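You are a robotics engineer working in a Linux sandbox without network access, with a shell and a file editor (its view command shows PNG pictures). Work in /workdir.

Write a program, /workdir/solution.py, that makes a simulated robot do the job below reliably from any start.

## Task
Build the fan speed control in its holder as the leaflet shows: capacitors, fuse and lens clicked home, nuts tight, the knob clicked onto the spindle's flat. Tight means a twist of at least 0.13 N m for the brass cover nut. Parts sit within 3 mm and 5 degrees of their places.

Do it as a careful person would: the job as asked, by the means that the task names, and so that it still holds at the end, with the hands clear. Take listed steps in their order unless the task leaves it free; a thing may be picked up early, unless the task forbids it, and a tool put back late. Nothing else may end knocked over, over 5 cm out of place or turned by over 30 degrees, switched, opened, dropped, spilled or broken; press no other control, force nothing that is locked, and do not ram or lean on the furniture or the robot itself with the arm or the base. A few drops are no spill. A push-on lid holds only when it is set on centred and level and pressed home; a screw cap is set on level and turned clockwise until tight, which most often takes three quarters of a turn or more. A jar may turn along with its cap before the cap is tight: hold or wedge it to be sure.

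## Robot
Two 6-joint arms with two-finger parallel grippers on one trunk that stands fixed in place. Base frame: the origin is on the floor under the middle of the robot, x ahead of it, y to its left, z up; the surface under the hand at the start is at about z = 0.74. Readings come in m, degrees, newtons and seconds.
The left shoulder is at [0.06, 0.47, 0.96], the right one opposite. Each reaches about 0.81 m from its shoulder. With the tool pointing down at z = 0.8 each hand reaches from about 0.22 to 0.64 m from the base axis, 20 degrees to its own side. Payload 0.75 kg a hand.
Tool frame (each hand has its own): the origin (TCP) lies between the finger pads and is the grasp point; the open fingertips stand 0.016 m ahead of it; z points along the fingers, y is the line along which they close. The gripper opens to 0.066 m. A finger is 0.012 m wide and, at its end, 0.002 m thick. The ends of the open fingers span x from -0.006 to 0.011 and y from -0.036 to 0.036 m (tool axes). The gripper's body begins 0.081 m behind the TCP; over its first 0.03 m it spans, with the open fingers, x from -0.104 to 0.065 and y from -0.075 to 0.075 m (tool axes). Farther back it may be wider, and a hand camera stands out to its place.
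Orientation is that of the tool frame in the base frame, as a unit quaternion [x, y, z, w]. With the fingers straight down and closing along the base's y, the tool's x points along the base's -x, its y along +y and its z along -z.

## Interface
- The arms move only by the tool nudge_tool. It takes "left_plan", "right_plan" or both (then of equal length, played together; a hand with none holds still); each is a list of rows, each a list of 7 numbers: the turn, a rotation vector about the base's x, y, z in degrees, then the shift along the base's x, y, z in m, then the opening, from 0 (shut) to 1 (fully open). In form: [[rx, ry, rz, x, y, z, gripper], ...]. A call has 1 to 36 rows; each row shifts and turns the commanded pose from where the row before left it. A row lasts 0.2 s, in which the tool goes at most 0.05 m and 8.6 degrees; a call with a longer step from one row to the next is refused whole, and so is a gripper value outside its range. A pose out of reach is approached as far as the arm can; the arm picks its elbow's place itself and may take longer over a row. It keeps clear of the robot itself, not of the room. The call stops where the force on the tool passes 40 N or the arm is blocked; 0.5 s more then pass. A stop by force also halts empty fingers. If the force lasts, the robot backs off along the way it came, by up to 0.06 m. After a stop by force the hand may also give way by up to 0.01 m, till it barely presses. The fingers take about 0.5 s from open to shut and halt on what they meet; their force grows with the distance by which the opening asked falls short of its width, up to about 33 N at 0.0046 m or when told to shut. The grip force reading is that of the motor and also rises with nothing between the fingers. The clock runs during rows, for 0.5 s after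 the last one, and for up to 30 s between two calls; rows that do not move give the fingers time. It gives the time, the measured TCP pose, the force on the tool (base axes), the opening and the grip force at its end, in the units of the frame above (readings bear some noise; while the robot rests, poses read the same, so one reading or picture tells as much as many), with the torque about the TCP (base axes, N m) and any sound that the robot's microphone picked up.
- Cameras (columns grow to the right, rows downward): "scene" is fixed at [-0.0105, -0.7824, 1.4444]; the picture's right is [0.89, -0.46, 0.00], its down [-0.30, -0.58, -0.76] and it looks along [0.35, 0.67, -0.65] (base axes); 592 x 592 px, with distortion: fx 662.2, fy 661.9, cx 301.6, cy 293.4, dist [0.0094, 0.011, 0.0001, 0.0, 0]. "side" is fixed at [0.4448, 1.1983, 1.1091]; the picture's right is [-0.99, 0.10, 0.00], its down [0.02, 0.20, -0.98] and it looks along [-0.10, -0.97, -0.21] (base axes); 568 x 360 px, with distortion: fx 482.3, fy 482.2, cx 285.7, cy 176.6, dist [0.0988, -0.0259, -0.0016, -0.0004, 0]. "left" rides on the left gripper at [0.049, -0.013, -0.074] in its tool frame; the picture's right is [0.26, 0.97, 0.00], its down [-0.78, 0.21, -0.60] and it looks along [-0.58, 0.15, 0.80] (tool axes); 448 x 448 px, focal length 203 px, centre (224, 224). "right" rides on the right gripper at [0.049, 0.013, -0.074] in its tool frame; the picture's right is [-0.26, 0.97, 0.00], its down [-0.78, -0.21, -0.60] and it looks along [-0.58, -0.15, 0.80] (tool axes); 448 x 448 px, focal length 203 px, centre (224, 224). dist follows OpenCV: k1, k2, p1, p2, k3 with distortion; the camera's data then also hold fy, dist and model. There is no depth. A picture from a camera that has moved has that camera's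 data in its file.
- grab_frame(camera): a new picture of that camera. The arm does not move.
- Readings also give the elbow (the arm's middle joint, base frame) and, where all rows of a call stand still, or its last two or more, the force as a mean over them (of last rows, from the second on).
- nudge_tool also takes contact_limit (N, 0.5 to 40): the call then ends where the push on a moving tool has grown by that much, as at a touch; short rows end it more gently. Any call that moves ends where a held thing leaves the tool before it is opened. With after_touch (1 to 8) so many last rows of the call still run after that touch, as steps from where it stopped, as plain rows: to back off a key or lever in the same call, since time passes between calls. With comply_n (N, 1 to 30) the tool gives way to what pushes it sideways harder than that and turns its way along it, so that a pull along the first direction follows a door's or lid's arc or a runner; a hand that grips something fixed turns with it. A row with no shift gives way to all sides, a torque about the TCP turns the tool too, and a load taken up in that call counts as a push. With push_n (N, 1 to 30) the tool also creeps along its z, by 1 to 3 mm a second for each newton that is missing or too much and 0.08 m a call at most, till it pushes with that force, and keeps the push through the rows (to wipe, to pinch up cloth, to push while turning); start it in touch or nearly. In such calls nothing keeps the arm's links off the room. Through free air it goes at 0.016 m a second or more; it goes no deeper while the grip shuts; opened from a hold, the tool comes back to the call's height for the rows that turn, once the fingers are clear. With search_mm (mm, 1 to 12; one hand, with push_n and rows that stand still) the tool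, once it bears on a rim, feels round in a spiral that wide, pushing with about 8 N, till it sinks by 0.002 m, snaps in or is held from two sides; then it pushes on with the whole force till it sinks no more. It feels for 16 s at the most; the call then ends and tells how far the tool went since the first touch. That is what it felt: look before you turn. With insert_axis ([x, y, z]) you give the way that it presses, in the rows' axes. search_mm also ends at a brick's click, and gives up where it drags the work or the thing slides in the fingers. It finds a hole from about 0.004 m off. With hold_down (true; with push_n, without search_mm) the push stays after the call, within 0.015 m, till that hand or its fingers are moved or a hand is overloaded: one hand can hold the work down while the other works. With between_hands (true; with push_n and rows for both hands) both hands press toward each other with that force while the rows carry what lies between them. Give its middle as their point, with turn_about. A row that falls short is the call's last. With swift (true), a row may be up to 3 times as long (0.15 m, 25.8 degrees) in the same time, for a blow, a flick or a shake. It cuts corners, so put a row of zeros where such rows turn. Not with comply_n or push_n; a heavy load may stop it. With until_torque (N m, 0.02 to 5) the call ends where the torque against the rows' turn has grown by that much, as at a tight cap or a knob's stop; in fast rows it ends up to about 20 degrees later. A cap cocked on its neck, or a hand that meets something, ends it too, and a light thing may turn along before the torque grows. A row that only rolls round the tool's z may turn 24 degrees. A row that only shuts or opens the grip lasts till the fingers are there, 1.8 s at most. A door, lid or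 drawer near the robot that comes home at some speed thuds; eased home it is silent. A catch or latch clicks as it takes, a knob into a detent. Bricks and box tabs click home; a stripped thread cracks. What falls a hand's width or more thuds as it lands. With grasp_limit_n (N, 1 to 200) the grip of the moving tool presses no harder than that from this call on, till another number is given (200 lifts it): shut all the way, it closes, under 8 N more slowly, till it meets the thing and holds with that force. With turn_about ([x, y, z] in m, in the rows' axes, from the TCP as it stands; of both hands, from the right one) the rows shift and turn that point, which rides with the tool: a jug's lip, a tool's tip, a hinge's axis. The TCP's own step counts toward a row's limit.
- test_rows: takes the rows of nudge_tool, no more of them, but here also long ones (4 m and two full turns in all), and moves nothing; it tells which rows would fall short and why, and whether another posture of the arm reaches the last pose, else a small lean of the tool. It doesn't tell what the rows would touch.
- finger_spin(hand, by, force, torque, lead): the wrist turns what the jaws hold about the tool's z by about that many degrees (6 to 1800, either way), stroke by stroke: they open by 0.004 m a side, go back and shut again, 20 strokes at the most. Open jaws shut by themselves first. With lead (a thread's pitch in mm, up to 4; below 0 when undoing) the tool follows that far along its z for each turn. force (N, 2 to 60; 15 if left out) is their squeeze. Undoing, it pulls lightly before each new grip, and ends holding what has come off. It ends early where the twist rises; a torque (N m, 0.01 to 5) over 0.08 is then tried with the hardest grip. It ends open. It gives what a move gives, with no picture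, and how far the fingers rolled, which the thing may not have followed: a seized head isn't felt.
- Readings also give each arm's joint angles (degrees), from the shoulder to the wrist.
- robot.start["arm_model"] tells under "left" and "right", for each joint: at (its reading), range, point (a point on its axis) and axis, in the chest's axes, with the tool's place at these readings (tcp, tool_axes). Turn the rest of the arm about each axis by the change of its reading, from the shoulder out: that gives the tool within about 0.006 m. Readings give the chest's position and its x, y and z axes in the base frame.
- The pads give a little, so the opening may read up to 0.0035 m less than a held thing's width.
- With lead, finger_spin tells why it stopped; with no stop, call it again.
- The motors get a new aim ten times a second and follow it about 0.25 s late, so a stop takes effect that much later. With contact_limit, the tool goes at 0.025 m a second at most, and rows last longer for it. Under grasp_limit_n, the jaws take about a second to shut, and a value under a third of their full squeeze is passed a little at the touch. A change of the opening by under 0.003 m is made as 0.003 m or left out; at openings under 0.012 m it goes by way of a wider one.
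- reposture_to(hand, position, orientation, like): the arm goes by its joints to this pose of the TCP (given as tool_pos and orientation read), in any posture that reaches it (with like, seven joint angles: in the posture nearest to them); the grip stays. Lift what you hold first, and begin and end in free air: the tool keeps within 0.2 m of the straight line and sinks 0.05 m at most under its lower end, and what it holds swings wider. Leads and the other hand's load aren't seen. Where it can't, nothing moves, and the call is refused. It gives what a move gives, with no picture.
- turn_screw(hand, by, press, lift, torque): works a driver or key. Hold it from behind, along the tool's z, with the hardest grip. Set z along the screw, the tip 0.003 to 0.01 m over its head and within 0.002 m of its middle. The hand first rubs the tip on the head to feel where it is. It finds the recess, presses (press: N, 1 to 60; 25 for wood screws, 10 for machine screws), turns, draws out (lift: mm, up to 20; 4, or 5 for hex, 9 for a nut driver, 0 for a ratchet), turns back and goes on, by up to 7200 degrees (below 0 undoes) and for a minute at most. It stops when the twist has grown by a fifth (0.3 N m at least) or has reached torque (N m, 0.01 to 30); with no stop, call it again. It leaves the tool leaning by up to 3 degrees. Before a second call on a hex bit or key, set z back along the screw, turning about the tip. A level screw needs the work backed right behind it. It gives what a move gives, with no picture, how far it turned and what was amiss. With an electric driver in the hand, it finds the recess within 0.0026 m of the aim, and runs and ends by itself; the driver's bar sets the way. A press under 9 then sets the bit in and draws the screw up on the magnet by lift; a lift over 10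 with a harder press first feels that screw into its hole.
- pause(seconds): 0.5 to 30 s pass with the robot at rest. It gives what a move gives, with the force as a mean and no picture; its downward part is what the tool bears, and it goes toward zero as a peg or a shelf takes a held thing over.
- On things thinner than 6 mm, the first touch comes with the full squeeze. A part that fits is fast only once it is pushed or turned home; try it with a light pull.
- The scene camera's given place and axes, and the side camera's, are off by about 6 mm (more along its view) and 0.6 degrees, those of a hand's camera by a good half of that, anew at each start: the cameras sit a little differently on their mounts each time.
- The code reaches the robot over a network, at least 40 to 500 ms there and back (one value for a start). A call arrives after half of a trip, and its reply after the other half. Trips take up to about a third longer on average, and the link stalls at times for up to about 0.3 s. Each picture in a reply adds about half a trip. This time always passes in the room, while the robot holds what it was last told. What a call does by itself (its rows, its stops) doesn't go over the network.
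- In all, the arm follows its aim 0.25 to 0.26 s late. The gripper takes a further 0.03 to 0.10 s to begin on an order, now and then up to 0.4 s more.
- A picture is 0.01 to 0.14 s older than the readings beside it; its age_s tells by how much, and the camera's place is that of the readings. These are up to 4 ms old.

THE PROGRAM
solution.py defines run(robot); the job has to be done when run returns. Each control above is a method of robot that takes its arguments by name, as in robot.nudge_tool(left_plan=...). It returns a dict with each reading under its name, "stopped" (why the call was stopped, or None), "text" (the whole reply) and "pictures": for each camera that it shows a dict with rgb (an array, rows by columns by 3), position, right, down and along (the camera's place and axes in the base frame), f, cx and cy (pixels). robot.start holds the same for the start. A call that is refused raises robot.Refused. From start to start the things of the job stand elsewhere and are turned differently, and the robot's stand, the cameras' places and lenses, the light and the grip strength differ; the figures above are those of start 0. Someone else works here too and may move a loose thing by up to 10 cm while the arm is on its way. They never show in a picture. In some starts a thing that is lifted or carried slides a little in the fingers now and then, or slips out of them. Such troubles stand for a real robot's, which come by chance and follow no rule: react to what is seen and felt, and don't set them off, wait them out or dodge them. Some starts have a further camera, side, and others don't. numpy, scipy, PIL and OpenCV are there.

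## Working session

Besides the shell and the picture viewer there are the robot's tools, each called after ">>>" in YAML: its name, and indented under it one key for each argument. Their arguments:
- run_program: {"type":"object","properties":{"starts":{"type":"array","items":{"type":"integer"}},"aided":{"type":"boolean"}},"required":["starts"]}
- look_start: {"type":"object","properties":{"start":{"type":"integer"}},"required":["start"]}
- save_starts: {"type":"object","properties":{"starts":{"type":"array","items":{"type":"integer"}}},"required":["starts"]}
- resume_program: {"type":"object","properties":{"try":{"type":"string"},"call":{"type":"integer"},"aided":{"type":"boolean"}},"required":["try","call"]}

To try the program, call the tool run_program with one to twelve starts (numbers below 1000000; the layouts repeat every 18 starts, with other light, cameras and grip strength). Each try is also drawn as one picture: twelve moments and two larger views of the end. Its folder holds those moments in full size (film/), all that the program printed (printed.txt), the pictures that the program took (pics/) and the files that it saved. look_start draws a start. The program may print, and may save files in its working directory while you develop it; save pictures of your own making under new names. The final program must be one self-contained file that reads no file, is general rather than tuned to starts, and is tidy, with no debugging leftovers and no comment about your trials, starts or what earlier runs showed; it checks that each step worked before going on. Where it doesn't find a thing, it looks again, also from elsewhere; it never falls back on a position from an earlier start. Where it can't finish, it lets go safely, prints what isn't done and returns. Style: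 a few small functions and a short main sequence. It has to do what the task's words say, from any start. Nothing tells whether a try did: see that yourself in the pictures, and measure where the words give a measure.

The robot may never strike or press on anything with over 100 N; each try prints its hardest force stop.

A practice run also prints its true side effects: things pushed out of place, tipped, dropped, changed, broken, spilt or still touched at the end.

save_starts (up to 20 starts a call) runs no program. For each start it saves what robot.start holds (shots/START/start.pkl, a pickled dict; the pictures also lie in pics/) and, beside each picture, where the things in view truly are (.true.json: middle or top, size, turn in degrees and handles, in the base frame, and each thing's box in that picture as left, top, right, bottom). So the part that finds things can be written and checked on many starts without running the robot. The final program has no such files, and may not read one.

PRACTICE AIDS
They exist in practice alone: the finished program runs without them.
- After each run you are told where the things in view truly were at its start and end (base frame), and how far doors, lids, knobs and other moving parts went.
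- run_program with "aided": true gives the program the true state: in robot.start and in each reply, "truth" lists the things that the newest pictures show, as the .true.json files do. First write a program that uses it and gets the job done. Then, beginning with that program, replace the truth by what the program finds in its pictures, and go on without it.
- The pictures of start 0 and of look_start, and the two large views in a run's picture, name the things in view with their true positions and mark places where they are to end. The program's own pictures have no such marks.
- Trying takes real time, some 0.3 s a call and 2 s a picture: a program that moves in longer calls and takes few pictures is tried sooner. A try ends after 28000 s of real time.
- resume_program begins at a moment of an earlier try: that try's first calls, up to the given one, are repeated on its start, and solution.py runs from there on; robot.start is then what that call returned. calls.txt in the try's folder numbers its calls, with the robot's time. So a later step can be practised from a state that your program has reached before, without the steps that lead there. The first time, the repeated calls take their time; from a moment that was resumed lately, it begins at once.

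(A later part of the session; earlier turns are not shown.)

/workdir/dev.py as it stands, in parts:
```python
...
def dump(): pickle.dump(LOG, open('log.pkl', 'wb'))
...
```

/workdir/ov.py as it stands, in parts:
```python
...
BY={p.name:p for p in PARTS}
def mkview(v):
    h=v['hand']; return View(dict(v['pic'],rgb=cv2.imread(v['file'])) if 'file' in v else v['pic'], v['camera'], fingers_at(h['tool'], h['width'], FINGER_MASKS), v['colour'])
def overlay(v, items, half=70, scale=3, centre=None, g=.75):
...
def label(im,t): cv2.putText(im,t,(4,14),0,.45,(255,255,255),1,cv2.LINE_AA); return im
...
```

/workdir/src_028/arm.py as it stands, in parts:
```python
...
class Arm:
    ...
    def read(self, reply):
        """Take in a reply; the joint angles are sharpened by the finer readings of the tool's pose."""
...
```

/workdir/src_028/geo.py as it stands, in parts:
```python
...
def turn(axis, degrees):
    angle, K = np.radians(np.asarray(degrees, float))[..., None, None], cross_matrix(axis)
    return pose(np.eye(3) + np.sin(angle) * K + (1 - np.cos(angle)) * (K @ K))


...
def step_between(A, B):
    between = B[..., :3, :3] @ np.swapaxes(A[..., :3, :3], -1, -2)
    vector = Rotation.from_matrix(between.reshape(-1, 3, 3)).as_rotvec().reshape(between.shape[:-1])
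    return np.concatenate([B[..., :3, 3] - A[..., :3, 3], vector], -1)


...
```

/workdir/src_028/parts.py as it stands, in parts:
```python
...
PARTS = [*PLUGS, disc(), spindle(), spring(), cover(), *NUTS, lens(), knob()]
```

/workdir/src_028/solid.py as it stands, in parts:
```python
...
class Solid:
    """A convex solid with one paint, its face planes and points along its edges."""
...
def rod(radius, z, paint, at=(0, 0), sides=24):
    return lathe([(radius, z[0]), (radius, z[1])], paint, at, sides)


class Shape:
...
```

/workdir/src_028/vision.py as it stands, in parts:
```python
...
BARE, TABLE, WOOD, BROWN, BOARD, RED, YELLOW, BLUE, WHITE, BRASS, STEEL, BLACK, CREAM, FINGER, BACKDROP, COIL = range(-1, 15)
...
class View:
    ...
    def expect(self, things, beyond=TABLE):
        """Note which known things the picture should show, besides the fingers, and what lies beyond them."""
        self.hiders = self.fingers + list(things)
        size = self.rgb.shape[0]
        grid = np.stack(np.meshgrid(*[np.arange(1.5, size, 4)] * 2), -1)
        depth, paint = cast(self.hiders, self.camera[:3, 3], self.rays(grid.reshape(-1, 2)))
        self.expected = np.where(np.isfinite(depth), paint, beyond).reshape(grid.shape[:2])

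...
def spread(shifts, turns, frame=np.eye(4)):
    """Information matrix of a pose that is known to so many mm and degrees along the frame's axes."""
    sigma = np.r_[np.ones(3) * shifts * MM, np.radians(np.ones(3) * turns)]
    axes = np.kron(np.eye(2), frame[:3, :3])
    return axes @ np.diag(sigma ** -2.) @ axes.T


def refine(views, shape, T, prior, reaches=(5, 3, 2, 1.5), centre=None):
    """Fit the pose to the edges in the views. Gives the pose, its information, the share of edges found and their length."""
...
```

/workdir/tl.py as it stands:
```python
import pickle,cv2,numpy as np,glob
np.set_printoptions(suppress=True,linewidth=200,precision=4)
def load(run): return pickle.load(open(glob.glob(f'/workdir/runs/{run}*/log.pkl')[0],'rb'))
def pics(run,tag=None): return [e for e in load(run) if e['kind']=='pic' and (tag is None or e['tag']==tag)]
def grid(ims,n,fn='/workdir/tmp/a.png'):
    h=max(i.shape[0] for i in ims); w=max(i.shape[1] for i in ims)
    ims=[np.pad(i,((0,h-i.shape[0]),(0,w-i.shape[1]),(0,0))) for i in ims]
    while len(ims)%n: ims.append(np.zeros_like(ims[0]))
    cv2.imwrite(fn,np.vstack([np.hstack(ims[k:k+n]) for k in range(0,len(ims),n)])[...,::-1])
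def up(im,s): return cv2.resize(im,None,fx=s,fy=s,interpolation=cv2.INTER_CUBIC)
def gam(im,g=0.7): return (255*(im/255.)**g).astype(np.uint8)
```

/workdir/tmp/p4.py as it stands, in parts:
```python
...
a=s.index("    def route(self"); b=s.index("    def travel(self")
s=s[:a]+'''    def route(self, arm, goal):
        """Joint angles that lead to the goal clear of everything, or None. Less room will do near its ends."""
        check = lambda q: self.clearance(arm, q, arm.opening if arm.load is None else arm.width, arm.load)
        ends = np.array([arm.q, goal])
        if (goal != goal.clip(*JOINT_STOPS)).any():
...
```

```bash
cd /workdir; ls runs/030_start2/pics | head -8; ls runs/030_start2/pics | wc -l; cat src/vision.py src/solid.py
```

```text
1098_right.json
1098_right.png
1100_right.json
1100_right.png
1105_right.json
1105_right.png
1107_right.json
1107_right.png
110


# ---------------------------------------------------------------- pictures

BARE, TABLE, WOOD, BROWN, BOARD, RED, YELLOW, BLUE, WHITE, BRASS, STEEL, BLACK, CREAM, FINGER, BACKDROP, COIL = range(-1, 15)
FAMILIES = (WHITE, STEEL, COIL, CREAM, BLACK, BARE), (YELLOW, BRASS), (RED,), (BLUE,), (WOOD,), (BLACK, BROWN)
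# paint: colour (log red/green, log green/blue), its least and greatest share, its spread, and the
# darkest and lightest log brightness beside the table's
PAINTS = {TABLE: ((-.21, .09), .85, 1.25, .04, -1.1, .5), WOOD: ((.16, .25), .8, 1.2, .04, -.7, .6),
          BROWN: ((.17, .02), .65, 1.35, .045, -1., -.1), BOARD: ((-.55, .24), .7, 1.15, .07, -.9, .3),
          RED: ((.8, .03), .5, 1.7, .12, -.9, .7), YELLOW: ((.16, .83), .62, 1.6, .1, -.6, .8),
          BLUE: ((-.38, -.47), .45, 1.5, .11, -1., .6), WHITE: ((-.04, -.05), 0, 2.5, .045, -.05, 1.),
          BRASS: ((.2, .58), .76, 1.7, .08, -.9, .7), STEEL: ((.03, .05), -1, 2, .06, -.8, .5),
          BLACK: ((-.04, -.08), 0, 1.5, .06, -3., -.42), CREAM: ((.01, .09), .7, 1.5, .05, -.25, .8),
          FINGER: ((-.03, -.05), 0, 2, .06, -3., -.3), BACKDROP: ((0, -.03), -2, 2.5, .045, -.3, 1.),
          COIL: ((.03, .05), -1, 2, .22, -3., 1.)}
PAIRS = np.array([[1., -1, 0], [0, 1, -1]]).T
Fit = namedtuple('Fit', 'pose information share length')


class View:
    """A hand camera's picture, with the camera's pose and the things that may hide others in it."""

    def __init__(self, picture, camera, fingers, table_colour):
        self.rgb = picture['rgb'].astype(np.float32)
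        self.focal, self.centre = picture['f'], np.array([picture['cx'], picture['cy']]) - .5
        self.camera, self.fingers, self.maps = camera, fingers, {}
        self.expect([])
        logs = np.log(cv2.GaussianBlur(self.rgb, (0, 0), .7) + 12)
        colour = np.dstack([logs @ PAIRS, logs.max(2)]).astype(np.float32)
        self.table_colour = table_colour
        if table_colour is None:
            green = (colour[..., 0] < -.05) & (colour[..., 1] > .05) & (colour[..., 1] - colour[..., 0] > .22)
            self.table_colour = np.median(colour[green], 0) if green.any() else np.r_[PAINTS[TABLE][0], 5]
        for tolerance in (.09, .05):
            table = np.linalg.norm(colour[..., :2] - self.table_colour[:2], axis=2) < tolerance
            if table.mean() > .03:
                self.table_colour = np.r_[np.median(colour[table, :2], 0), np.percentile(colour[table, 2], 65)]
        self.colour = np.float16(colour - self.table_colour + [*PAINTS[TABLE][0], 0])

    def project(self, points):
        local = (points - self.camera[:3, 3]) @ self.camera[:3, :3]
        return local[..., :2] / np.maximum(local[..., 2:], 1e-3) * self.focal + self.centre

    def rays(self, pixels):
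        return unit(np.c_[(pixels - self.centre) / self.focal, np.ones(len(pixels))]) @ self.camera[:3, :3].T

    def inside(self, pixels, border=3):
        return (np.abs(pixels - self.centre) < self.centre - border).all(-1)

    def expect(self, things, beyond=TABLE):
        """Note which known things the picture should show, besides the fingers, and what lies beyond them."""
        self.hiders = self.fingers + list(things)
        size = self.rgb.shape[0]
        grid = np.stack(np.meshgrid(*[np.arange(1.5, size, 4)] * 2), -1)
        depth, paint = cast(self.hiders, self.camera[:3, 3], self.rays(grid.reshape(-1, 2)))
        self.expected = np.where(np.isfinite(depth), paint, beyond).reshape(grid.shape[:2])

    def unexplained(self, paint):
        """0 where a finger, the backdrop or a known thing of about this paint should be, else 1."""
        alike = [FINGER, BACKDROP] + [other for family in FAMILIES if paint in family for other in family]
        known = np.float32(np.isin(self.expected, alike))
        if paint == COIL:
            return np.float32(cv2.resize(known, self.rgb.shape[:2]) < .3)
        return 1 - cv2.resize(cv2.dilate(known, np.ones((3, 3))), self.rgb.shape[:2], interpolation=cv2.INTER_NEAREST)

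    def strangeness(self):
        """How unlike each pixel is to what should be there, from 0 to 1."""
        spread_out = lambda mask: cv2.resize(cv2.dilate(np.float32(mask), np.ones((3, 3))), self.rgb.shape[:2])
        return 1 - np.max([spread_out(self.expected == paint) * (np.sqrt(self.likeness(paint)) if paint in PAINTS else 1)
                           for paint in np.unique(self.expected)], 0)

    def likeness(self, paint):
        """How much each pixel looks like the paint, from 0 to 1."""
        if paint not in self.maps:
            hue, least, most, spread, darkest, lightest = PAINTS[paint]
            red, green, light = cv2.split(np.float32(self.colour))
            share = np.clip((red * hue[0] + green * hue[1]) / (hue[0] ** 2 + hue[1] ** 2), least, most)
            off = ((red - share * hue[0]) ** 2 + (green - share * hue[1]) ** 2) / spread ** 2
            like = np.exp(-.5 * (off + ((light - light.clip(darkest, lightest)) / .15) ** 2))
            if paint == COIL:
                like = np.maximum(like * fine_pattern(self.rgb), self.likeness(STEEL))
            self.maps[paint] = np.uint8(255 * like + .5)
        return self.maps[paint] * np.float32(1 / 255)


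def fine_pattern(rgb):
    """How much light and dark alternate within a few pixels, from 0 to 1."""
    light, disc = np.log(rgb.mean(2) + 20), cv2.getStructuringElement(cv2.MORPH_ELLIPSE, (5, 5))
    swing = cv2.morphologyEx(light, cv2.MORPH_CLOSE, disc) - cv2.morphologyEx(light, cv2.MORPH_OPEN, disc)
    swing = cv2.GaussianBlur(cv2.morphologyEx(swing, cv2.MORPH_CLOSE, disc), (0, 0), .7)
    return swing ** 2 / (swing ** 2 + .25 ** 2)


def sample(image, pixels):
    pixels = pixels.astype(np.float32)
    return cv2.remap(image, pixels[..., 0], pixels[..., 1], cv2.INTER_LINEAR, borderMode=cv2.BORDER_REPLICATE)


def seen_edges(view, shape, T):
    """The shape's edge points in sight: place, pixel, tangent in pixels and the paints on both sides."""
    eye = view.camera[:3, 3]
    edges = shape.edges[shape.outline(apply(inverse(T), eye))]
    points = apply(T, edges[:, 0])
    pixels = view.project(points)
    keep = view.inside(pixels)
    points, pixels = points[keep], pixels[keep]
    tangents = view.project(points + edges[keep, 1] @ T[:3, :3].T) - pixels
    across = 1.2 * unit(tangents) @ [[0, 1], [-1, 0]]
    rays = view.rays(np.concatenate([pixels, pixels - across, pixels + across]))
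    own_depth, own_paint = (a.reshape(3, -1) for a in cast([(shape, T)], eye, rays))
    depth, paint = (a.reshape(3, -1) for a in cast(view.hiders, eye, rays))
    distance = np.linalg.norm(points - eye, axis=1)
    keep = (own_depth[0] > distance - .3 * MM) & (depth.min(0) > distance - .5 * MM) & (paint != FINGER).all(0)
    paints = np.where(own_depth < depth, own_paint, paint)[1:]
    return points[keep], pixels[keep], tangents[keep], paints[:, keep]


def edge_candidates(view, pixels, tangents, paints, reach):
    """For each edge point the three likeliest offsets of the edge in the picture, with their scores."""
    along = unit(tangents)[:, None]
    steps = np.arange(-np.ceil(reach) - 2, np.ceil(reach) + 2.1, .5)
    lines = pixels[:, None] + steps[:, None] * (along @ [[0, 1], [-1, 0]])
    profile = sum(sample(view.rgb, lines + k * along) for k in (-.8, 0, .8)) / 3
    change = np.linalg.norm(profile[:, 5:-1] - profile[:, 1:-5] + profile[:, 4:-2] - profile[:, 2:-4], axis=2)
    change /= np.sqrt(profile[:, 3:-3].mean(2) + 20)
    looks = np.zeros(paints.shape + steps.shape)
    for paint in np.unique(paints[paints >= 0]):
        rows = (paints == paint).any(0)
        like = sample(view.likeness(paint), lines[rows])
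        for side in (0, 1):
            mine, theirs = paints[side, rows, None], paints[1 - side, rows, None]
            backing = (mine <= WOOD) & (theirs == paint) & (mine != paint)
            looks[side, rows] = np.maximum(looks[side, rows], (mine == paint) * like + backing * (1 - .8 * like) * np.where(mine < 0, 1, .7))
    before, peak, after = change[:, :-2], change[:, 1:-1], change[:, 2:]
    score = ((peak >= before) & (peak > after)) * peak ** 2 / (peak ** 2 + 9)
    score = score * (.25 + .75 * looks[0, :, :-8]) * (.25 + .75 * looks[1, :, 8:])
    offset = steps[4:-4] + .25 * (before - after) / np.minimum(before - 2 * peak + after, -1e-6)
    best = np.argsort(-score, axis=1)[:, :3]
    return np.take_along_axis(offset, best, 1), np.take_along_axis(score, best, 1)


def edge_terms(view, shape, T, reach):
    """How each edge point moves across itself with the pose, where it may lie, and its weight."""
    points, pixels, tangents, paints = seen_edges(view, shape, T)
    if len(points) == 0:
        return np.zeros((0, 6)), np.zeros((0, 3)), np.zeros((0, 3)), np.zeros(0)
    across = unit(tangents) @ [[0, 1], [-1, 0]]
    slope = np.stack([((view.project(points + 1e-6 * e) - pixels) * across).sum(1) for e in np.eye(3)], 1) * 1e6
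    slope = np.c_[slope, np.cross(points - T[:3, 3], slope)]
    weight = np.minimum(np.linalg.norm(tangents, axis=1) / 3, 1)
    return (slope, *edge_candidates(view, pixels, tangents, paints, reach), weight)


def spread(shifts, turns, frame=np.eye(4)):
    """Information matrix of a pose that is known to so many mm and degrees along the frame's axes."""
    sigma = np.r_[np.ones(3) * shifts * MM, np.radians(np.ones(3) * turns)]
    axes = np.kron(np.eye(2), frame[:3, :3])
    return axes @ np.diag(sigma ** -2.) @ axes.T


def refine(views, shape, T, prior, reaches=(5, 3, 2, 1.5), centre=None):
    """Fit the pose to the edges in the views. Gives the pose, its information, the share of edges found and their length."""
    centre = T if centre is None else centre
    shapes = shape if isinstance(shape, list) else [shape] * len(views)
    for reach in reaches:
        terms = [edge_terms(view, seen, T, reach) for view, seen in zip(views, shapes)]
        slope, offset, score, weight = (np.concatenate(part) for part in zip(*terms))
        step, pull = np.zeros(6), prior @ step_between(T, centre)
        for sigma in np.geomspace(reach / 1.5, max(reach / 4, .45), 5):
            belief = score * np.exp(-.5 * ((offset - (slope @ step)[:, None]) / sigma) ** 2)
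            belief /= belief.sum(1, keepdims=True) + .08
            found = weight * belief.sum(1)
            information = slope.T @ (slope * found[:, None])
            step = np.linalg.solve(information + prior, slope.T @ (weight * (belief * offset).sum(1)) + pull)
        T = nudged(T, step)
    return Fit(T, information, found.sum() / (weight.sum() + 2), weight.sum())


# ---------------------------------------------------------------- shapes made of convex solids (given in mm)

class Solid:
    """A convex solid with one paint, its face planes and points along its edges."""

    def __init__(self, corners, paint, spacing=1.5):
        corners = np.asarray(corners, float) * MM
        hull = ConvexHull(corners)
        self.paint, self.corners = paint, corners[hull.vertices]
        self.planes, face = np.unique(hull.equations.round(9), axis=0, return_inverse=True)
        self.middle = (corners.min(0) + corners.max(0)) / 2
        self.radius = np.linalg.norm(corners - self.middle, axis=1).max()
        rows = []
        for i, k in np.argwhere(face[hull.neighbors] > face[:, None]):
            a, b = corners[np.delete(hull.simplices[i], k)]
            length = np.linalg.norm(b - a)
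            count = max(1, round(length / (spacing * MM)))
            normals = self.planes[[face[i], face[hull.neighbors[i, k]]], :3].ravel()
            rows += [np.r_[a + (b - a) * (n + .5) / count, (b - a) / count, normals]
                     for n in range(count) if length > .2 * MM]
        self.edges = np.reshape(rows, (-1, 4, 3))


def block(x, y, z, paint, spacing=1.5):
    return Solid([(a, b, c) for a in x for b in y for c in z], paint, spacing)


def lathe(profile, paint, at=(0, 0), sides=24):
    """A solid of revolution about z from (radius, height) pairs."""
    angles = np.arange(sides) * 2 * np.pi / sides
    ring = np.c_[np.cos(angles), np.sin(angles)] * (1 + 3.3 / sides ** 2)
    return Solid([(*(point * r + at), z) for r, z in profile for point in ring], paint)


def rod(radius, z, paint, at=(0, 0), sides=24):
    return lathe([(radius, z[0]), (radius, z[1])], paint, at, sides)


class Shape:
    def __init__(self, solids):
        self.solids = solids
        self.edges = np.concatenate([s.edges for s in solids])
        self.owner = np.concatenate([np.full(len(s.edges), k) for k, s in enumerate(solids)])
        self.corners = np.concatenate([s.corners for s in solids])
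        self.middles = np.array([s.middle for s in solids])
        self.radii = np.array([s.radius for s in solids])
        self.low, self.high = self.corners.min(0), self.corners.max(0)
        self.middle = (self.low + self.high) / 2

    def distance(self, points, far=.03):
        """About how far the points lie outside the shape; infinite for those farther than far from its box."""
        distance = np.full(points.shape[:-1], np.inf)
        beyond = np.maximum(self.low - points, points - self.high)
        near = (beyond[..., 0] < far) & (beyond[..., 1] < far) & (beyond[..., 2] < far)
        if near.any():
            inner = np.float32(np.c_[points[near], np.ones(near.sum())].T)
            distance[near] = np.min([(np.float32(solid.planes) @ inner).max(0) for solid in self.solids], 0)
        return distance

    @cached_property
    def patches(self):
        """Small pieces that make up the outer surface: their middles, normals times areas, and paints."""
        random, rows = np.random.default_rng(0), []
        area = np.prod(np.sort(self.high - self.low)[1:]) / 110
        for solid in self.solids:
            triangles = solid.corners[ConvexHull(solid.corners).simplices]
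            normals = np.cross(triangles[:, 1] - triangles[:, 0], triangles[:, 2] - triangles[:, 0]) / 2
            normals *= np.sign(((triangles[:, 0] - solid.corners.mean(0)) * normals).sum(1))[:, None]
            areas = np.cumsum(np.linalg.norm(normals, axis=1))
            count = max(12, int(areas[-1] / area))
            picks = np.searchsorted(areas, (np.arange(count) + .5) / count * areas[-1])
            points = (random.dirichlet(np.ones(3), count)[:, None] @ triangles[picks])[:, 0]
            rows.append(np.c_[points, unit(normals[picks]) * areas[-1] / count, np.full(count, solid.paint)])
        rows = np.concatenate(rows)
        rows = rows[self.distance(rows[:, :3] + unit(rows[:, 3:6]) * .2 * MM) > .1 * MM]
        return rows[:, :3], rows[:, 3:6], rows[:, 6].astype(int)

    def skin(self, spacing):
        """Points about so many mm apart all over the shape's surface."""
        points = [self.corners]
        for solid in self.solids:
            for triangle in solid.corners[ConvexHull(solid.corners).simplices]:
                n = int(np.ptp(triangle, axis=0).max() / (spacing * MM) * 2) + 1
                points.append(np.array([(i, j, n - i - j) for i in range(n + 1) for j in range(n + 1 - i)]) @ triangle / n)
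        points = np.concatenate(points)
        return points[np.unique(np.round(points / (spacing * MM)), axis=0, return_index=True)[1]]

    @cached_property
    def skin_points(self):
        return self.skin(max(3, (self.high - self.low).max() / MM / 16))

    def outline(self, eye):
        """Mask of the edge points that show as an edge from the point eye."""
        point, _, one, two = self.edges.transpose(1, 0, 2)
        faces_one, faces_two = ((eye - point) * one).sum(1) > 0, ((eye - point) * two).sum(1) > 0
        return (faces_one != faces_two) | (faces_one & ((one * two).sum(1) < .8))


def cast(scene, eye, rays):
    """Distance to, and paint of, the first thing that each ray meets in a list of (shape, pose)."""
    depth, paint = np.full(len(rays), np.inf), np.full(len(rays), -1)
    for shape, T in scene:
        origin, ways = (eye - T[:3, 3]) @ T[:3, :3], rays @ T[:3, :3]
        offset = shape.middles - origin
        near = (offset ** 2).sum(1) - np.maximum(ways @ offset.T, 0) ** 2 < shape.radii ** 2
        for k in np.flatnonzero(near.any(0)):
            solid, index = shape.solids[k], np.flatnonzero(near[:, k])
            slope = ways[index] @ solid.planes[:, :3].T + 1e-15
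            t = -(solid.planes[:, :3] @ origin + solid.planes[:, 3]) / slope
            enter, leave = np.where(slope < 0, t, 0).max(1), np.where(slope > 0, t, np.inf).min(1)
            hit = (enter < leave) & (enter < depth[index])
            depth[index[hit]], paint[index[hit]] = enter[hit], solid.paint
    return depth, paint
```

```bash
cd /workdir; cat > tmp/sg.py <<'EOF'
# gather crops of the spindle top on the cover, with truth
import pickle,sys,glob,cv2,numpy as np
rows=[]
for path in sorted(glob.glob('runs/0*/log.pkl')):
    run=path.split('/')[1]
    if int(run[:3])<17: continue
    try: L=pickle.load(open(path,'rb'))
    except Exception as x: print(run,x); continue
    n=0
    for e in L:
        if e['kind']!='report' or 'things' not in e or 'base' not in e['things']: continue
        th=e['things']; B=th['base']
        if 'cover' not in th or np.linalg.norm(th['cover'][:3,3]-B[:3,3])>.003: continue
        if e['tag'] in('assembly','load','pointing'): continue
        for v in e.get('views') or []:
            tr=v.get('truth') or []
            tr=tr['things'] if isinstance(tr,dict) else tr
            s=[t for t in tr if 'spindle' in t['name']]
            if not s: continue
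            p=(B@np.array([0,-.038,.055,1]))[:3]
            C=v['camera']; q=C[:3,:3].T@(p-C[:3,3]); f=v['pic']['f']
            u,w=f*q[0]/q[2]+v['pic']['cx'],f*q[1]/q[2]+v['pic']['cy']
            if q[2]>.125 or q[2]<.02 or not(30<u<418 and 30<w<418): continue
            d=C[:3,3]-p
            rows.append(dict(run=run,t=e['t'],tag=e['tag'],v={k:x for k,x in v.items() if k!='truth'},B=B,yaw=s[0]['yaw'],uv=(u,w),az=np.degrees(np.arctan2(d[1],d[0])),el=np.degrees(np.arctan2(d[2],np.hypot(*d[:2]))),z=q[2],things=th)); n+=1
    print(run,n,end='; ')
pickle.dump(rows,open('tmp/sg.pkl','wb'))
rng=np.random.default_rng(0); tiles=[]
runs=sorted({r['run'] for r in rows})
for run in runs[-24:]:
    r=min((r for r in rows if r['run']==run),key=lambda r:r['z']+rng.random()*.02)
    u,w=r['uv']; im=cv2.imread(r['v']['file'])[...,::-1]
    t=cv2.resize(im[int(w)-28:int(w)+28,int(u)-28:int(u)+28],(224,224),interpolation=cv2.INTER_CUBIC).copy()
    cv2.putText(t,f"{run[-2:]} az{r['az']:.0f} el{r['el']:.0f} {r['z']*1e3:.0f} y{r['yaw']:.0f}",(2,14),0,.45,(0,0,255),1); tiles.append(t)
while len(tiles)%6: tiles.append(0*tiles[0])
cv2.imwrite('tmp/a.png',np.vstack([np.hstack(tiles[k:k+6]) for k in range(0,len(tiles),6)]))
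EOF
python tmp/sg.py
```

```text
017_start0 0; 017_start1 0; 017_start12 73; 017_start13 0; 017_start16 48; 017_start3 0; 017_start4 4; 017_start8 16; 019_start1 72; 019_start10 20; 019_start11 93; 019_start13 0; 019_start14 65; 019_start15 0; 019_start17 33; 019_start2 72; 019_start5 30; 019_start6 45; 019_start7 0; 019_start9 0; 021_start2 12; 022_start2 0; 023_start2 0; 024_start2 0; 025_start2 0; 026_start2 0; 027_start2 28; 028_start36 22; 028_start37 0; 028_start39 8; 028_start40 11; 028_start43 0; 028_start44 21; 028_start45 36; 028_start46 31; 028_start48 20; 028_start49 12; 028_start51 35; 028_start52 34; 029_start2 0; 030_start2 0; Traceback (most recent call last):
  File "/workdir/tmp/sg.py", line 32, in <module>
    u,w=r['uv']; im=cv2.imread(r['v']['file'])[...,::-1]
                               ~~~~~~^^^^^^^^
KeyError: 'file'
```

View /workdir/tmp/a.png

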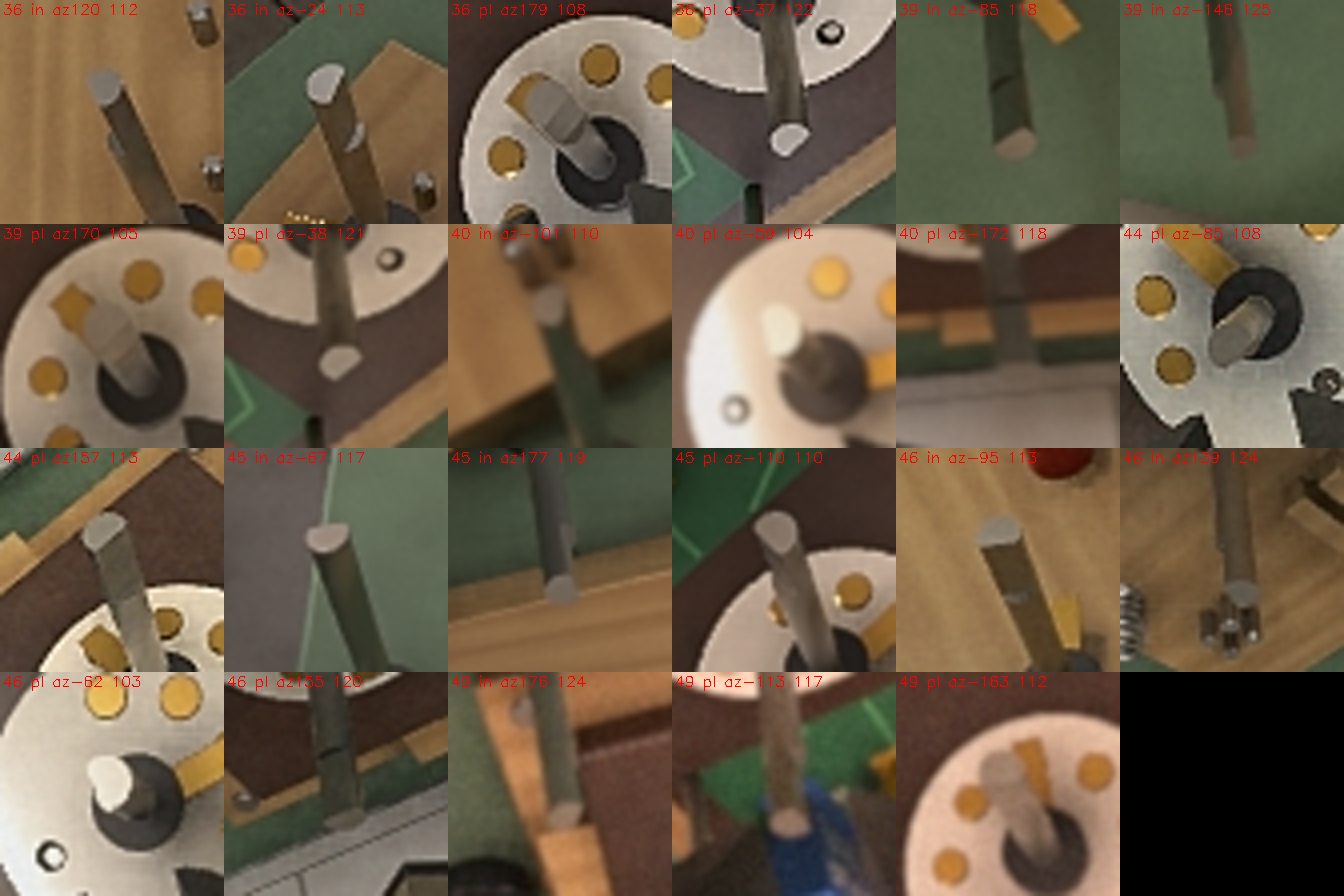

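```bash
cd /workdir; python - <<'EOF'
s=open('tmp/sg.py').read()
s=s.replace("rows.append(dict(run","if 'file' not in v: continue\n            rows.append(dict(run").replace("if int(run[:3])<17","if int(run[:3])<19")
s=s.replace("for run in runs[-24:]:","for run in runs[-18:]:")
s=s.replace("while len(tiles)%6","""for f in sorted(glob.glob('runs/030_start2/pics/*.png'))[:30:5]:
    im=cv2.imread(f); tiles.append(cv2.resize(im[190:260,190:260],(224,224),interpolation=cv2.INTER_CUBIC))
while len(tiles)%6""")
open('tmp/sg.py','w').write(s)
EOF
python tmp/sg.py
```

```text
019_start1 72; 019_start10 20; 019_start11 93; 019_start13 0; 019_start14 65; 019_start15 0; 019_start17 33; 019_start2 72; 019_start5 30; 019_start6 45; 019_start7 0; 019_start9 0; 021_start2 12; 022_start2 0; 023_start2 0; 024_start2 0; 025_start2 0; 026_start2 0; 027_start2 28; 028_start36 22; 028_start37 0; 028_start39 8; 028_start40 11; 028_start43 0; 028_start44 21; 028_start45 36; 028_start46 31; 028_start48 20; 028_start49 12; 028_start51 35; 028_start52 34; 029_start2 0; 030_start2 0; 
```

View /workdir/tmp/a.png

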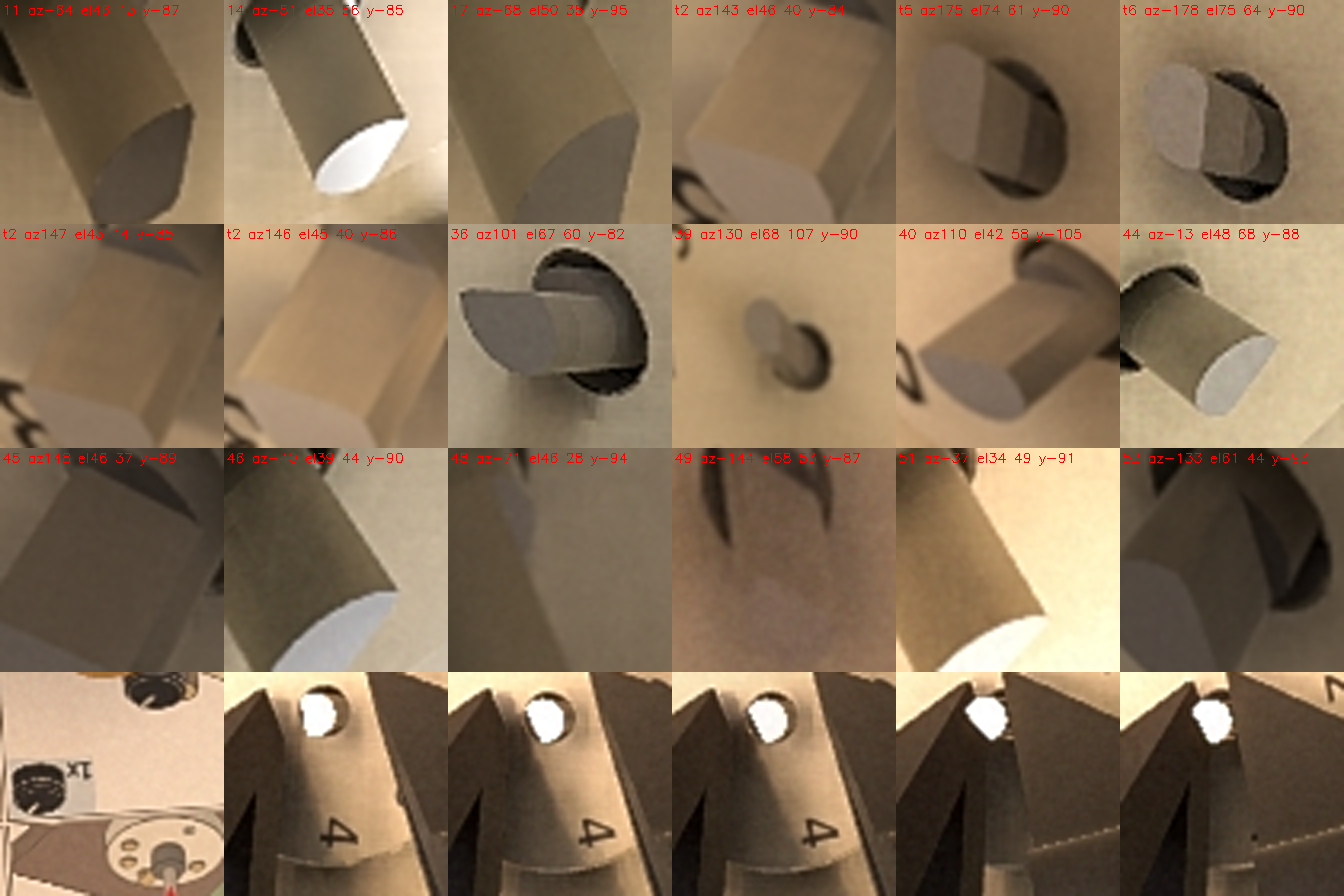

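```bash
cd /workdir; cat ov.py | head -50; cat py; grep -n "def look_at" -A32 src/setup.py
```

```text
import pickle, numpy as np, sys, cv2
exec(open('/workdir/solution.py').read().split('import pickle, time')[0])
from tl import grid, gam, up
BY={p.name:p for p in PARTS}
def mkview(v):
    h=v['hand']; return View(dict(v['pic'],rgb=cv2.imread(v['file'])) if 'file' in v else v['pic'], v['camera'], fingers_at(h['tool'], h['width'], FINGER_MASKS), v['colour'])
def overlay(v, items, half=70, scale=3, centre=None, g=.75):
    view=mkview(v) if isinstance(v,dict) else v
    c=view.project(apply(items[0][1], items[0][0].middle) if centre is None else centre)
    x0,y0=np.clip(np.int32(c-half),0,448-2*half)
    im=up(gam(np.uint8(view.rgb),g)[y0:y0+2*half,x0:x0+2*half],scale).copy()
    for (shape,T),col in zip(items,((0,255,255),(255,0,255),(0,255,0),(255,128,0))):
        for p in seen_edges(view,shape,T)[1]:
            cv2.circle(im,tuple(np.int32(((p-[x0,y0]+.5)*scale-.5)*16)),14,col,-1,cv2.LINE_AA,4)
    return im
def label(im,t): cv2.putText(im,t,(4,14),0,.45,(255,255,255),1,cv2.LINE_AA); return im
def reports(run,*tags): return [e for e in pickle.load(open(f'/workdir/runs/{run}/log.pkl','rb')) if e['kind']=='report' and (not tags or e['tag'] in tags)]
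#!/bin/bash
cd /workdir
OMP_NUM_THREADS=1 OPENBLAS_NUM_THREADS=1 PYTHONPATH=/workdir:$PYTHONPATH python "$@"
109:def look_at(room, arm, target, distance, unlike=(), row=-.45):
110-    """A picture of the target from as straight above as the arm can, or from a new side; None if out of reach."""
111-    poses = lookouts(arm, target, distance, range(-180, 180, 15), range(0, 56, 9), (0, 180), row)
112-    q = arm.joints(poses)
113-    sights = unit(target - (poses @ arm.mount)[:, :3, 3])
114-    cost = strain(q) + 2 * (1 + sights[:, 2]) + np.abs(q - arm.q).max(1) / 250
115-    for view in unlike:
116-        cost += 3 * np.exp(-(np.linalg.norm(sights - unit(target - view.camera[:3, 3]), axis=1) / .45) ** 2)
117-    for k in np.argsort(cost)[:60]:
118-        if np.isfinite(cost[k]) and room.clearance(arm, q[k], arm.opening, arm.load)[0] > 10 * MM:
119-            room.take_turn(arm)
120-            if room.route(arm, q[k]) is not None:
121-                room.travel(arm, q[k])
122-                return arm.look()
123-    return None
124-
125-
126-def survey(room, arm):
127-    """Pictures of the arm's half of the table."""
128-    views = []
129-    for k, across in enumerate((.02, .17, .32, .47)):
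130-        for ahead in (-.11, .05)[::(-1) ** k]:
131-            view = look_at(room, arm, room.pose_of('base')[:3, 3] + [ahead, across * arm.sign, 0], .22)
132-            views += [view] if view else []
133-    return views
134-
135-
136-def get_to_know(room):
137-    """Calibrate both arms on the base, and find the furniture and the parts."""
138-    views = []
139-    with room.careful():
140-        for arm in room.arms:
141-            room.take_turn(arm)
```

```bash
cd /workdir; sed -n 1,108p src/setup.py; sed -n 136,160p src/setup.py; cat src/models.py
```

```text
# ---------------------------------------------------------------- getting to know the hands and the table

CHART_STEP = 3 * MM
CHART = np.stack(np.meshgrid(np.arange(.12, .9, CHART_STEP), np.arange(-.75, .75, CHART_STEP), indexing='ij'), -1)


def chart(views, paints, height):
    """Maps from above of how much the plane at this height looks like each paint, and of where it was seen."""
    points = np.dstack([CHART, np.full(CHART.shape[:2], height)])
    total = 0
    for view in views:
        pixels = view.project(points)
        layers = np.dstack([sample(view.likeness(paint), pixels) for paint in paints] + [np.ones(pixels.shape[:2])])
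        weight = (.3 / np.linalg.norm(points - view.camera[:3, 3], axis=2)) ** 3 * view.inside(pixels)
        total = total + layers * (sample(view.unexplained(paints[0]), pixels) * weight)[..., None]
    return np.float32(total / np.maximum(total[..., -1:], .4))


def spot(views, shape, paints, height, yaws, where=1):
    """The level pose at which the shape's top view best matches the charts, and the share of it that does."""
    maps = chart(views, paints, height) * np.atleast_3d(where)
    half = int(np.linalg.norm((shape.high - shape.low)[:2]) / 2 / CHART_STEP) + 6
    grid = np.dstack([*np.mgrid[-half:half + 1, -half:half + 1] * CHART_STEP, np.full((2 * half + 1,) * 2, -50.)])
    middle = shift(shape.middle * [1, 1, 0])
    top = cast([(shape, inverse(middle))], 50 * Z, unit(grid.reshape(-1, 3)))[1].reshape(grid.shape[:2])
    masks = np.float32([top == paint for paint in paints])
    stamps = np.dstack([mask - (cv2.dilate(mask, np.ones((9, 9))) - mask) * .7 for mask in masks])
    maps = np.pad(np.float32(maps[..., :-1] - .15 * maps[..., -1:]), ((half, half), (half, half), (0, 0)))
    best = (-np.inf,)
    for yaw in yaws:
        turned = cv2.warpAffine(stamps, cv2.getRotationMatrix2D((half, half), float(yaw), 1), top.shape)
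        scores = cv2.matchTemplate(maps, turned, cv2.TM_CCORR)
        best = max(best, (scores.max(), yaw, np.unravel_index(scores.argmax(), scores.shape)))
    return shift(np.r_[CHART[best[2]], height]) @ turn(Z, best[1]) @ inverse(middle), best[0] / masks.sum()


def find_mount(arm, views):
    """Fit the camera's place on the hand to the fingers' edges in (view, opening) pairs."""
    tool, eye = arm.tool, (arm.tool @ arm.mount)[:3, :3]
    blades = []
    for view, width in views:
        view.camera, view.hiders = tool @ arm.mount, []
        blades.append(Shape([Solid(finger.solids[0].corners / MM + side * width / 2 / MM * Y, FINGER)
                             for finger, side in zip(FINGERS, (-1, 1))]))
    fits = [refine([view for view, _ in views], blades, shift(depth * MM * eye[:, 2]) @ tool, spread(8, .25),
                   (16, 11, 7, 4, 3, 2, 1.5), tool) for depth in (-8, 0, 8)]
    best = max(fits, key=lambda fit: fit.share)
    arm.mount = inverse(best.pose) @ tool @ arm.mount
    return best.share


def sight_base(room, arm, base_spread, yaws):
    """Look at the base and, if it shows well, improve the arm's calibration with it."""
    view = arm.look()
    guess, match = spot([view], FIXTURE, (BROWN, BOARD, WOOD), BASE_Z, yaws)
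    T, information, share, _ = refine([view], FIXTURE, guess, spread(15, 4), (12, 9, 6, 4, 3, 2, 1.5, 1.5))
    report('sight', arm.side, match, share, view=view, T=T)
    if match < .2 or share < .4:
        return False
    trust = np.linalg.inv(np.linalg.inv(information + spread(15, 4)) + np.linalg.inv(spread(.4, .15)))
    arm.sightings.append((arm.q, inverse(view.camera) @ T, trust))
    base = arm.recalibrate(room.pose_of('base') if 'base' in room.things else guess, base_spread)
    room.things['base'] = (FIXTURE, base)
    return True


def lookouts(arm, target, distance, headings, tilts, flips, row=-.45):
    """Tool poses from which the camera has the target at this distance, in the free part of its picture."""
    heading, tilt, flip = np.array(list(product(headings, tilts, flips)), float).T
    return hand_pose(target, heading, tilt, flip) @ shift(-apply(arm.mount, distance * unit(np.array([0, row, 1]))))


def first_look(room, arm):
    """Find the base and the camera's place on the hand, from well above the table."""
    for x, y, tilt in ((.3, .02, 15), (.38, .02, 25), (.28, .15, 5), (.33, -.1, 20), (.4, .2, 20)):
        room.travel(arm, arm.joints(hand_pose([x, y * arm.sign, 1.], 0, tilt)))
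        if not arm.sightings:
            views = []
            for width in (.03, FULL_WIDTH):
                arm.grip(width)
                views.append((arm.look(), arm.width))
            share = find_mount(arm, views)
            for view, _ in views: report('mount', arm.side, share, step_between(MOUNT0[arm.side], arm.mount) * 1e3, view=view, mount=MOUNT0[arm.side])
        if sight_base(room, arm, .05 if arm is room.arms[0] else 0, range(-180, 180, 6)):
            return
    raise Setback('the base is not to be seen')


def calibrate(room, arm):
    """Look at the base from postures that differ as much as they can."""
    base = room.pose_of('base')
    yaw = np.degrees(np.arctan2(base[1, 0], base[0, 0]))
    poses = np.concatenate([lookouts(arm, base[:3, 3], distance, range(-90, 91, 15), (10, 25, 40, 55), (0, 180), -.55)
                            for distance in (.2, .25)])
    q = arm.joints(poses)
    q = q[(strain(q) < .6) & (poses[:, 2, 3] > .85)]
    q = q[room.clearance(arm, q, FULL_WIDTH) > 18 * MM]
    tour = [arm.q]
    for _ in range(8):
        gaps = np.linalg.norm((q[:, None] - tour) * [2, 1, 1, 1, 1.5, .4], axis=2).min(1)
        tour.append(q[gaps.argmax()])
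    for goal in sorted(tour[1:], key=lambda q: abs(q[5] - arm.q[5])):
        room.travel(arm, goal)
        sight_base(room, arm, .05 if arm is room.arms[0] else 0, yaw + np.arange(-8, 9, 4))


def get_to_know(room):
    """Calibrate both arms on the base, and find the furniture and the parts."""
    views = []
    with room.careful():
        for arm in room.arms:
            room.take_turn(arm)
            first_look(room, arm)
            room.things['leaflet'] = (ANY_LEAFLET, room.pose_of('base') @ shift([.08, 0, TABLE_Z - BASE_Z]))
            calibrate(room, arm)
            report('calibration', arm.side, len(arm.sightings), arm.calibration * np.r_[[1] * 6, [1e3] * 6, [57] * 3], cal=arm.calibration, mount=arm.mount, base=room.pose_of('base'))
            views += survey(room, arm)
    del room.things['leaflet']
    map_furniture(room, views)
    for part in sorted(PARTS, key=lambda part: -np.prod(np.sort(np.ptp(part.shape.solids[0].corners, axis=0))[1:])):
        find_among(room, views, part)
    for view in views: report('survey', view=view)
    return True


# ---------------------------------------------------------------- the hand, the base and the parts

def finger_shape(side, margin=0.):
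    m = margin
    blade = [(x, y, 15.5 + m) for x in (8.25 + m, -1.4 - m) for y in (.1 - m, 2.5 + m)]
    blade += [(19 + m, 4.6 - m, -35), (19 + m, 23 + m, -35), (-24.4 - m, 6.3 - m, -50), (-24.4 - m, 25 + m, -50)]
    knuckle = [(x, y, z) for y in (5 - m, 30 + m) for x, z in
               ((18, -34), (28 + m, -46), (29 + m, -55), (22, -81), (-20, -81), (-26 - m, -55), (-23, -50))]
    return Shape([Solid(np.multiply(corners, (1, side, 1)), FINGER) for corners in (blade, knuckle)])


def fingers_at(tool, width, shapes):
    return [(shape, tool @ shift(side * width / 2 * Y)) for shape, side in zip(shapes, (-1, 1))]


def pad(x, y, half_x, half_y, paint):
    return block((x - half_x, x + half_x), (y - half_y, y + half_y), (-.1, .04), paint)


def base_shape():
    solids = [block((-54.8, 54.8), (-84.7, 84.7), (-7, 0), BROWN, 2.5), block((-43.5, 45), (7.1, 81.1), (-.1, .02), BOARD),
              pad(28.5, 42, 8.2, 18.2, BLUE), pad(0, 42, 7.2, 16.2, YELLOW), pad(-28.5, 42, 6.7, 14.2, RED),
              pad(0, 71, 17.5, 7.1, WHITE), rod(6.4, (0, 10), BRASS, (0, -38)), rod(2.25, (0, 7), STEEL, (-18.7, -38), 12)]
    for side in (-1, 1):
        sockets = ((28.5, 42 + 12 * side), (0, 42 + 10 * side), (-28.5, 42 + 8 * side), (11 * side, 71))
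        solids += [rod(4.05, (0, 7), BRASS, at, 16) for at in sockets]
        solids += [rod(2.15, (0, 36.5), STEEL, (43.6 * side, 8), 12),
                   lathe([(2.45, 36.5), (2.45, 48.5), (1.5, 50.5)], STEEL, (43.6 * side, 8), 12)]
    return Shape(solids)


def holder_shape():
    solids = [block((-67.5, 67.5), (-97.8, 97.8), (-19, -7), WOOD, 2.5)]
    for side in (-1, 1):
        solids += [block((55.5 * side, 67.5 * side), (-44.7, 44.7), (-7, -2.2), WOOD, 2.5),
                   block((-29.7, 29.7), (85.5 * side, 97.8 * side), (-7, -2.2), WOOD, 2.5)]
        solids += [rod(3.5, (-7.1, -6.8), STEEL, (61.5 * side, y), 12) for y in (-91.5, 91.5)]
    return Shape(solids)


FINGERS = [finger_shape(side) for side in (-1, 1)]
FINGER_MASKS = [finger_shape(side, 1.) for side in (-1, 1)]
BASE, HOLDER = base_shape(), holder_shape()
FIXTURE = Shape(BASE.solids + HOLDER.solids)
TRAY = Shape([block((-75, 75), (-120, 120), (-12, 0), WOOD, 3), block((34, 49), (-13, 112), (0, 8), WOOD, 3),
              block((20, 63), (-54, -38.5), (0, 8), WOOD, 3), block((34, 46), (-99, -87), (0, 10), BARE, 50)]
             + [rod(2, (0, 10), STEEL, (-43, y), 8) for y in (14, 54, 94)])
LEAFLET, ANY_LEAFLET = (Shape([Solid([(x, y, z) for y in (-half, half) for x, z in ((0, 0), (121, 0), (121, 295))], BACKDROP, 6)])
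                        for half in (210, 340))
LEAFLET_FOOT = Shape([block((0, 40), (-210, 210), (0, 2), BACKDROP, 99), block((-14, 40), (-240, 240), (0, 1), TABLE, 99)])
HAND_BODY = Shape([block(x, y, z, FINGER, 50) for x, y, z in (
    ((-106, -58), (-25, 25), (-140, -81)), ((-60, -15), (-25, 25), (-140, -95)), ((-24, 24), (-75, 75), (-102, -81)),
    ((-30, 30), (-42, 42), (-150, -95)), ((20, 66), (-28, 28), (-110, -74)))] + [rod(42, (-235, -140), FINGER, sides=8)])
STAND = Shape([block((-200, 188), (-650, 650), (700, 838), BACKDROP, 500)])
```

```bash
cd /workdir; cat > tmp/sh.py <<'EOF'
from ov import *
rows=pickle.load(open('tmp/sg.pkl','rb'))
def model(r=2.9,flat=1.45,step=47.5,top=58.5,paint=BARE):
    a=np.arccos(-flat/r); ring=[(r*np.cos(t),r*np.sin(t)) for t in np.linspace(-a,a,13)]
    return Shape([Solid([(*p,z) for p in ring for z in (step,top)],paint,.7), rod(r,(44,step),paint,sides=18)])
def measure(view,B,shape,yaws=(-15,0,15)):
    home=B@PARTS[5].place
    fits=[refine([view],shape,home@turn(Z,y),spread((1.5,1.5,1),(1,1,15)),(8,5,3,2,1.5)) for y in yaws]
    f=max(fits,key=lambda f:f.share)
    sig=np.degrees(np.sqrt(np.linalg.inv(f.information+spread((1.5,1.5,1),(1,1,15)))[5,5]))
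    return f,np.degrees(step_between(home,f.pose)[5]),sig
def prep(r):
    v=mkview(r['v']); v.expect([(BY['cover'].shape,r['B'])]); return v
if __name__=='__main__':
    rng=np.random.default_rng(1)
    sel=[r for r in rows if r['z']<.08]; print(len(sel))
    sel=[sel[k] for k in rng.permutation(len(sel))[:24]]
    S=model(); tiles=[]
    for r in sel:
        v=prep(r); f,y,sig=measure(v,r['B'],S)
        by=np.degrees(np.arctan2(r['B'][1,0],r['B'][0,0]))
        print(r['run'],f"az{r['az']:.0f} el{r['el']:.0f} z{r['z']*1e3:.0f} truth {r['yaw']+90} got {y+by:.1f} sig {sig:.1f} share {f.share:.2f}")
        tiles.append(label(overlay(v,[(S,f.pose)],half=37,scale=3),f"{r['yaw']+90} {y+by:.1f}"))
    cv2.imwrite('tmp/a.png',np.vstack([np.hstack(tiles[k:k+6]) for k in range(0,24,6)])[...,::-1])
EOF
./py tmp/sh.py
```

```text
520
019_start14 az178 el75 z69 truth 5.0 got -17.1 sig 6.6 share 0.41
019_start2 az145 el45 z42 truth 6.0 got -0.8 sig 1.9 share 0.35
019_start11 az-68 el46 z44 truth 3.0 got 6.9 sig 1.9 share 0.49
019_start14 az-48 el37 z55 truth 4.0 got 6.9 sig 3.0 share 0.54
019_start1 az136 el32 z49 truth 1.0 got -4.6 sig 2.1 share 0.46
028_start46 az-41 el40 z47 truth 0.0 got -4.4 sig 7.5 share 0.21
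028_start52 az-131 el61 z45 truth -3.0 got -16.4 sig 2.2 share 0.27
028_start51 az177 el77 z67 truth -1.0 got -5.9 sig 7.0 share 0.30
028_start51 az-38 el35 z52 truth -1.0 got -14.1 sig 11.9 share 0.10
019_start1 az135 el31 z48 truth -1.0 got 0.2 sig 2.0 share 0.48
028_start49 az-132 el55 z67 truth -2.0 got 2.9 sig 3.3 share 0.35
028_start52 az-133 el61 z44 truth -3.0 got -18.7 sig 2.7 share 0.27
019_start2 az144 el45 z41 truth 6.0 got -0.0 sig 1.7 share 0.33
019_start1 az137 el30 z50 truth 0.0 got 1.0 sig 2.6 share 0.48
019_start2 az143 el46 z41 truth 5.0 got -47.0 sig 4.2 share 0.18
028_start46 az-41 el39 z46 truth 0.0 got 5.9 sig 5.7 share 0.17
019_start6 az-24 el34 z67 truth 0.0 got -0.9 sig 10.1 share 0.21
019_start2 az143 el43 z41 truth 6.0 got -0.9 sig 1.6 share 0.34
019_start5 az175 el75 z63 truth 0.0 got -3.0 sig 4.7 share 0.35
019_start14 az178 el75 z66 truth 5.0 got 8.4 sig 5.3 share 0.41
019_start6 az-178 el74 z65 truth 0.0 got 1.3 sig 4.7 share 0.36
019_start17 az-145 el59 z45 truth -4.0 got 41.2 sig 3.2 share 0.28
019_start11 az-68 el46 z45 truth 3.0 got 6.7 sig 1.7 share 0.51
019_start17 az-71 el51 z35 truth -4.0 got -12.0 sig 5.6 share 0.12
```

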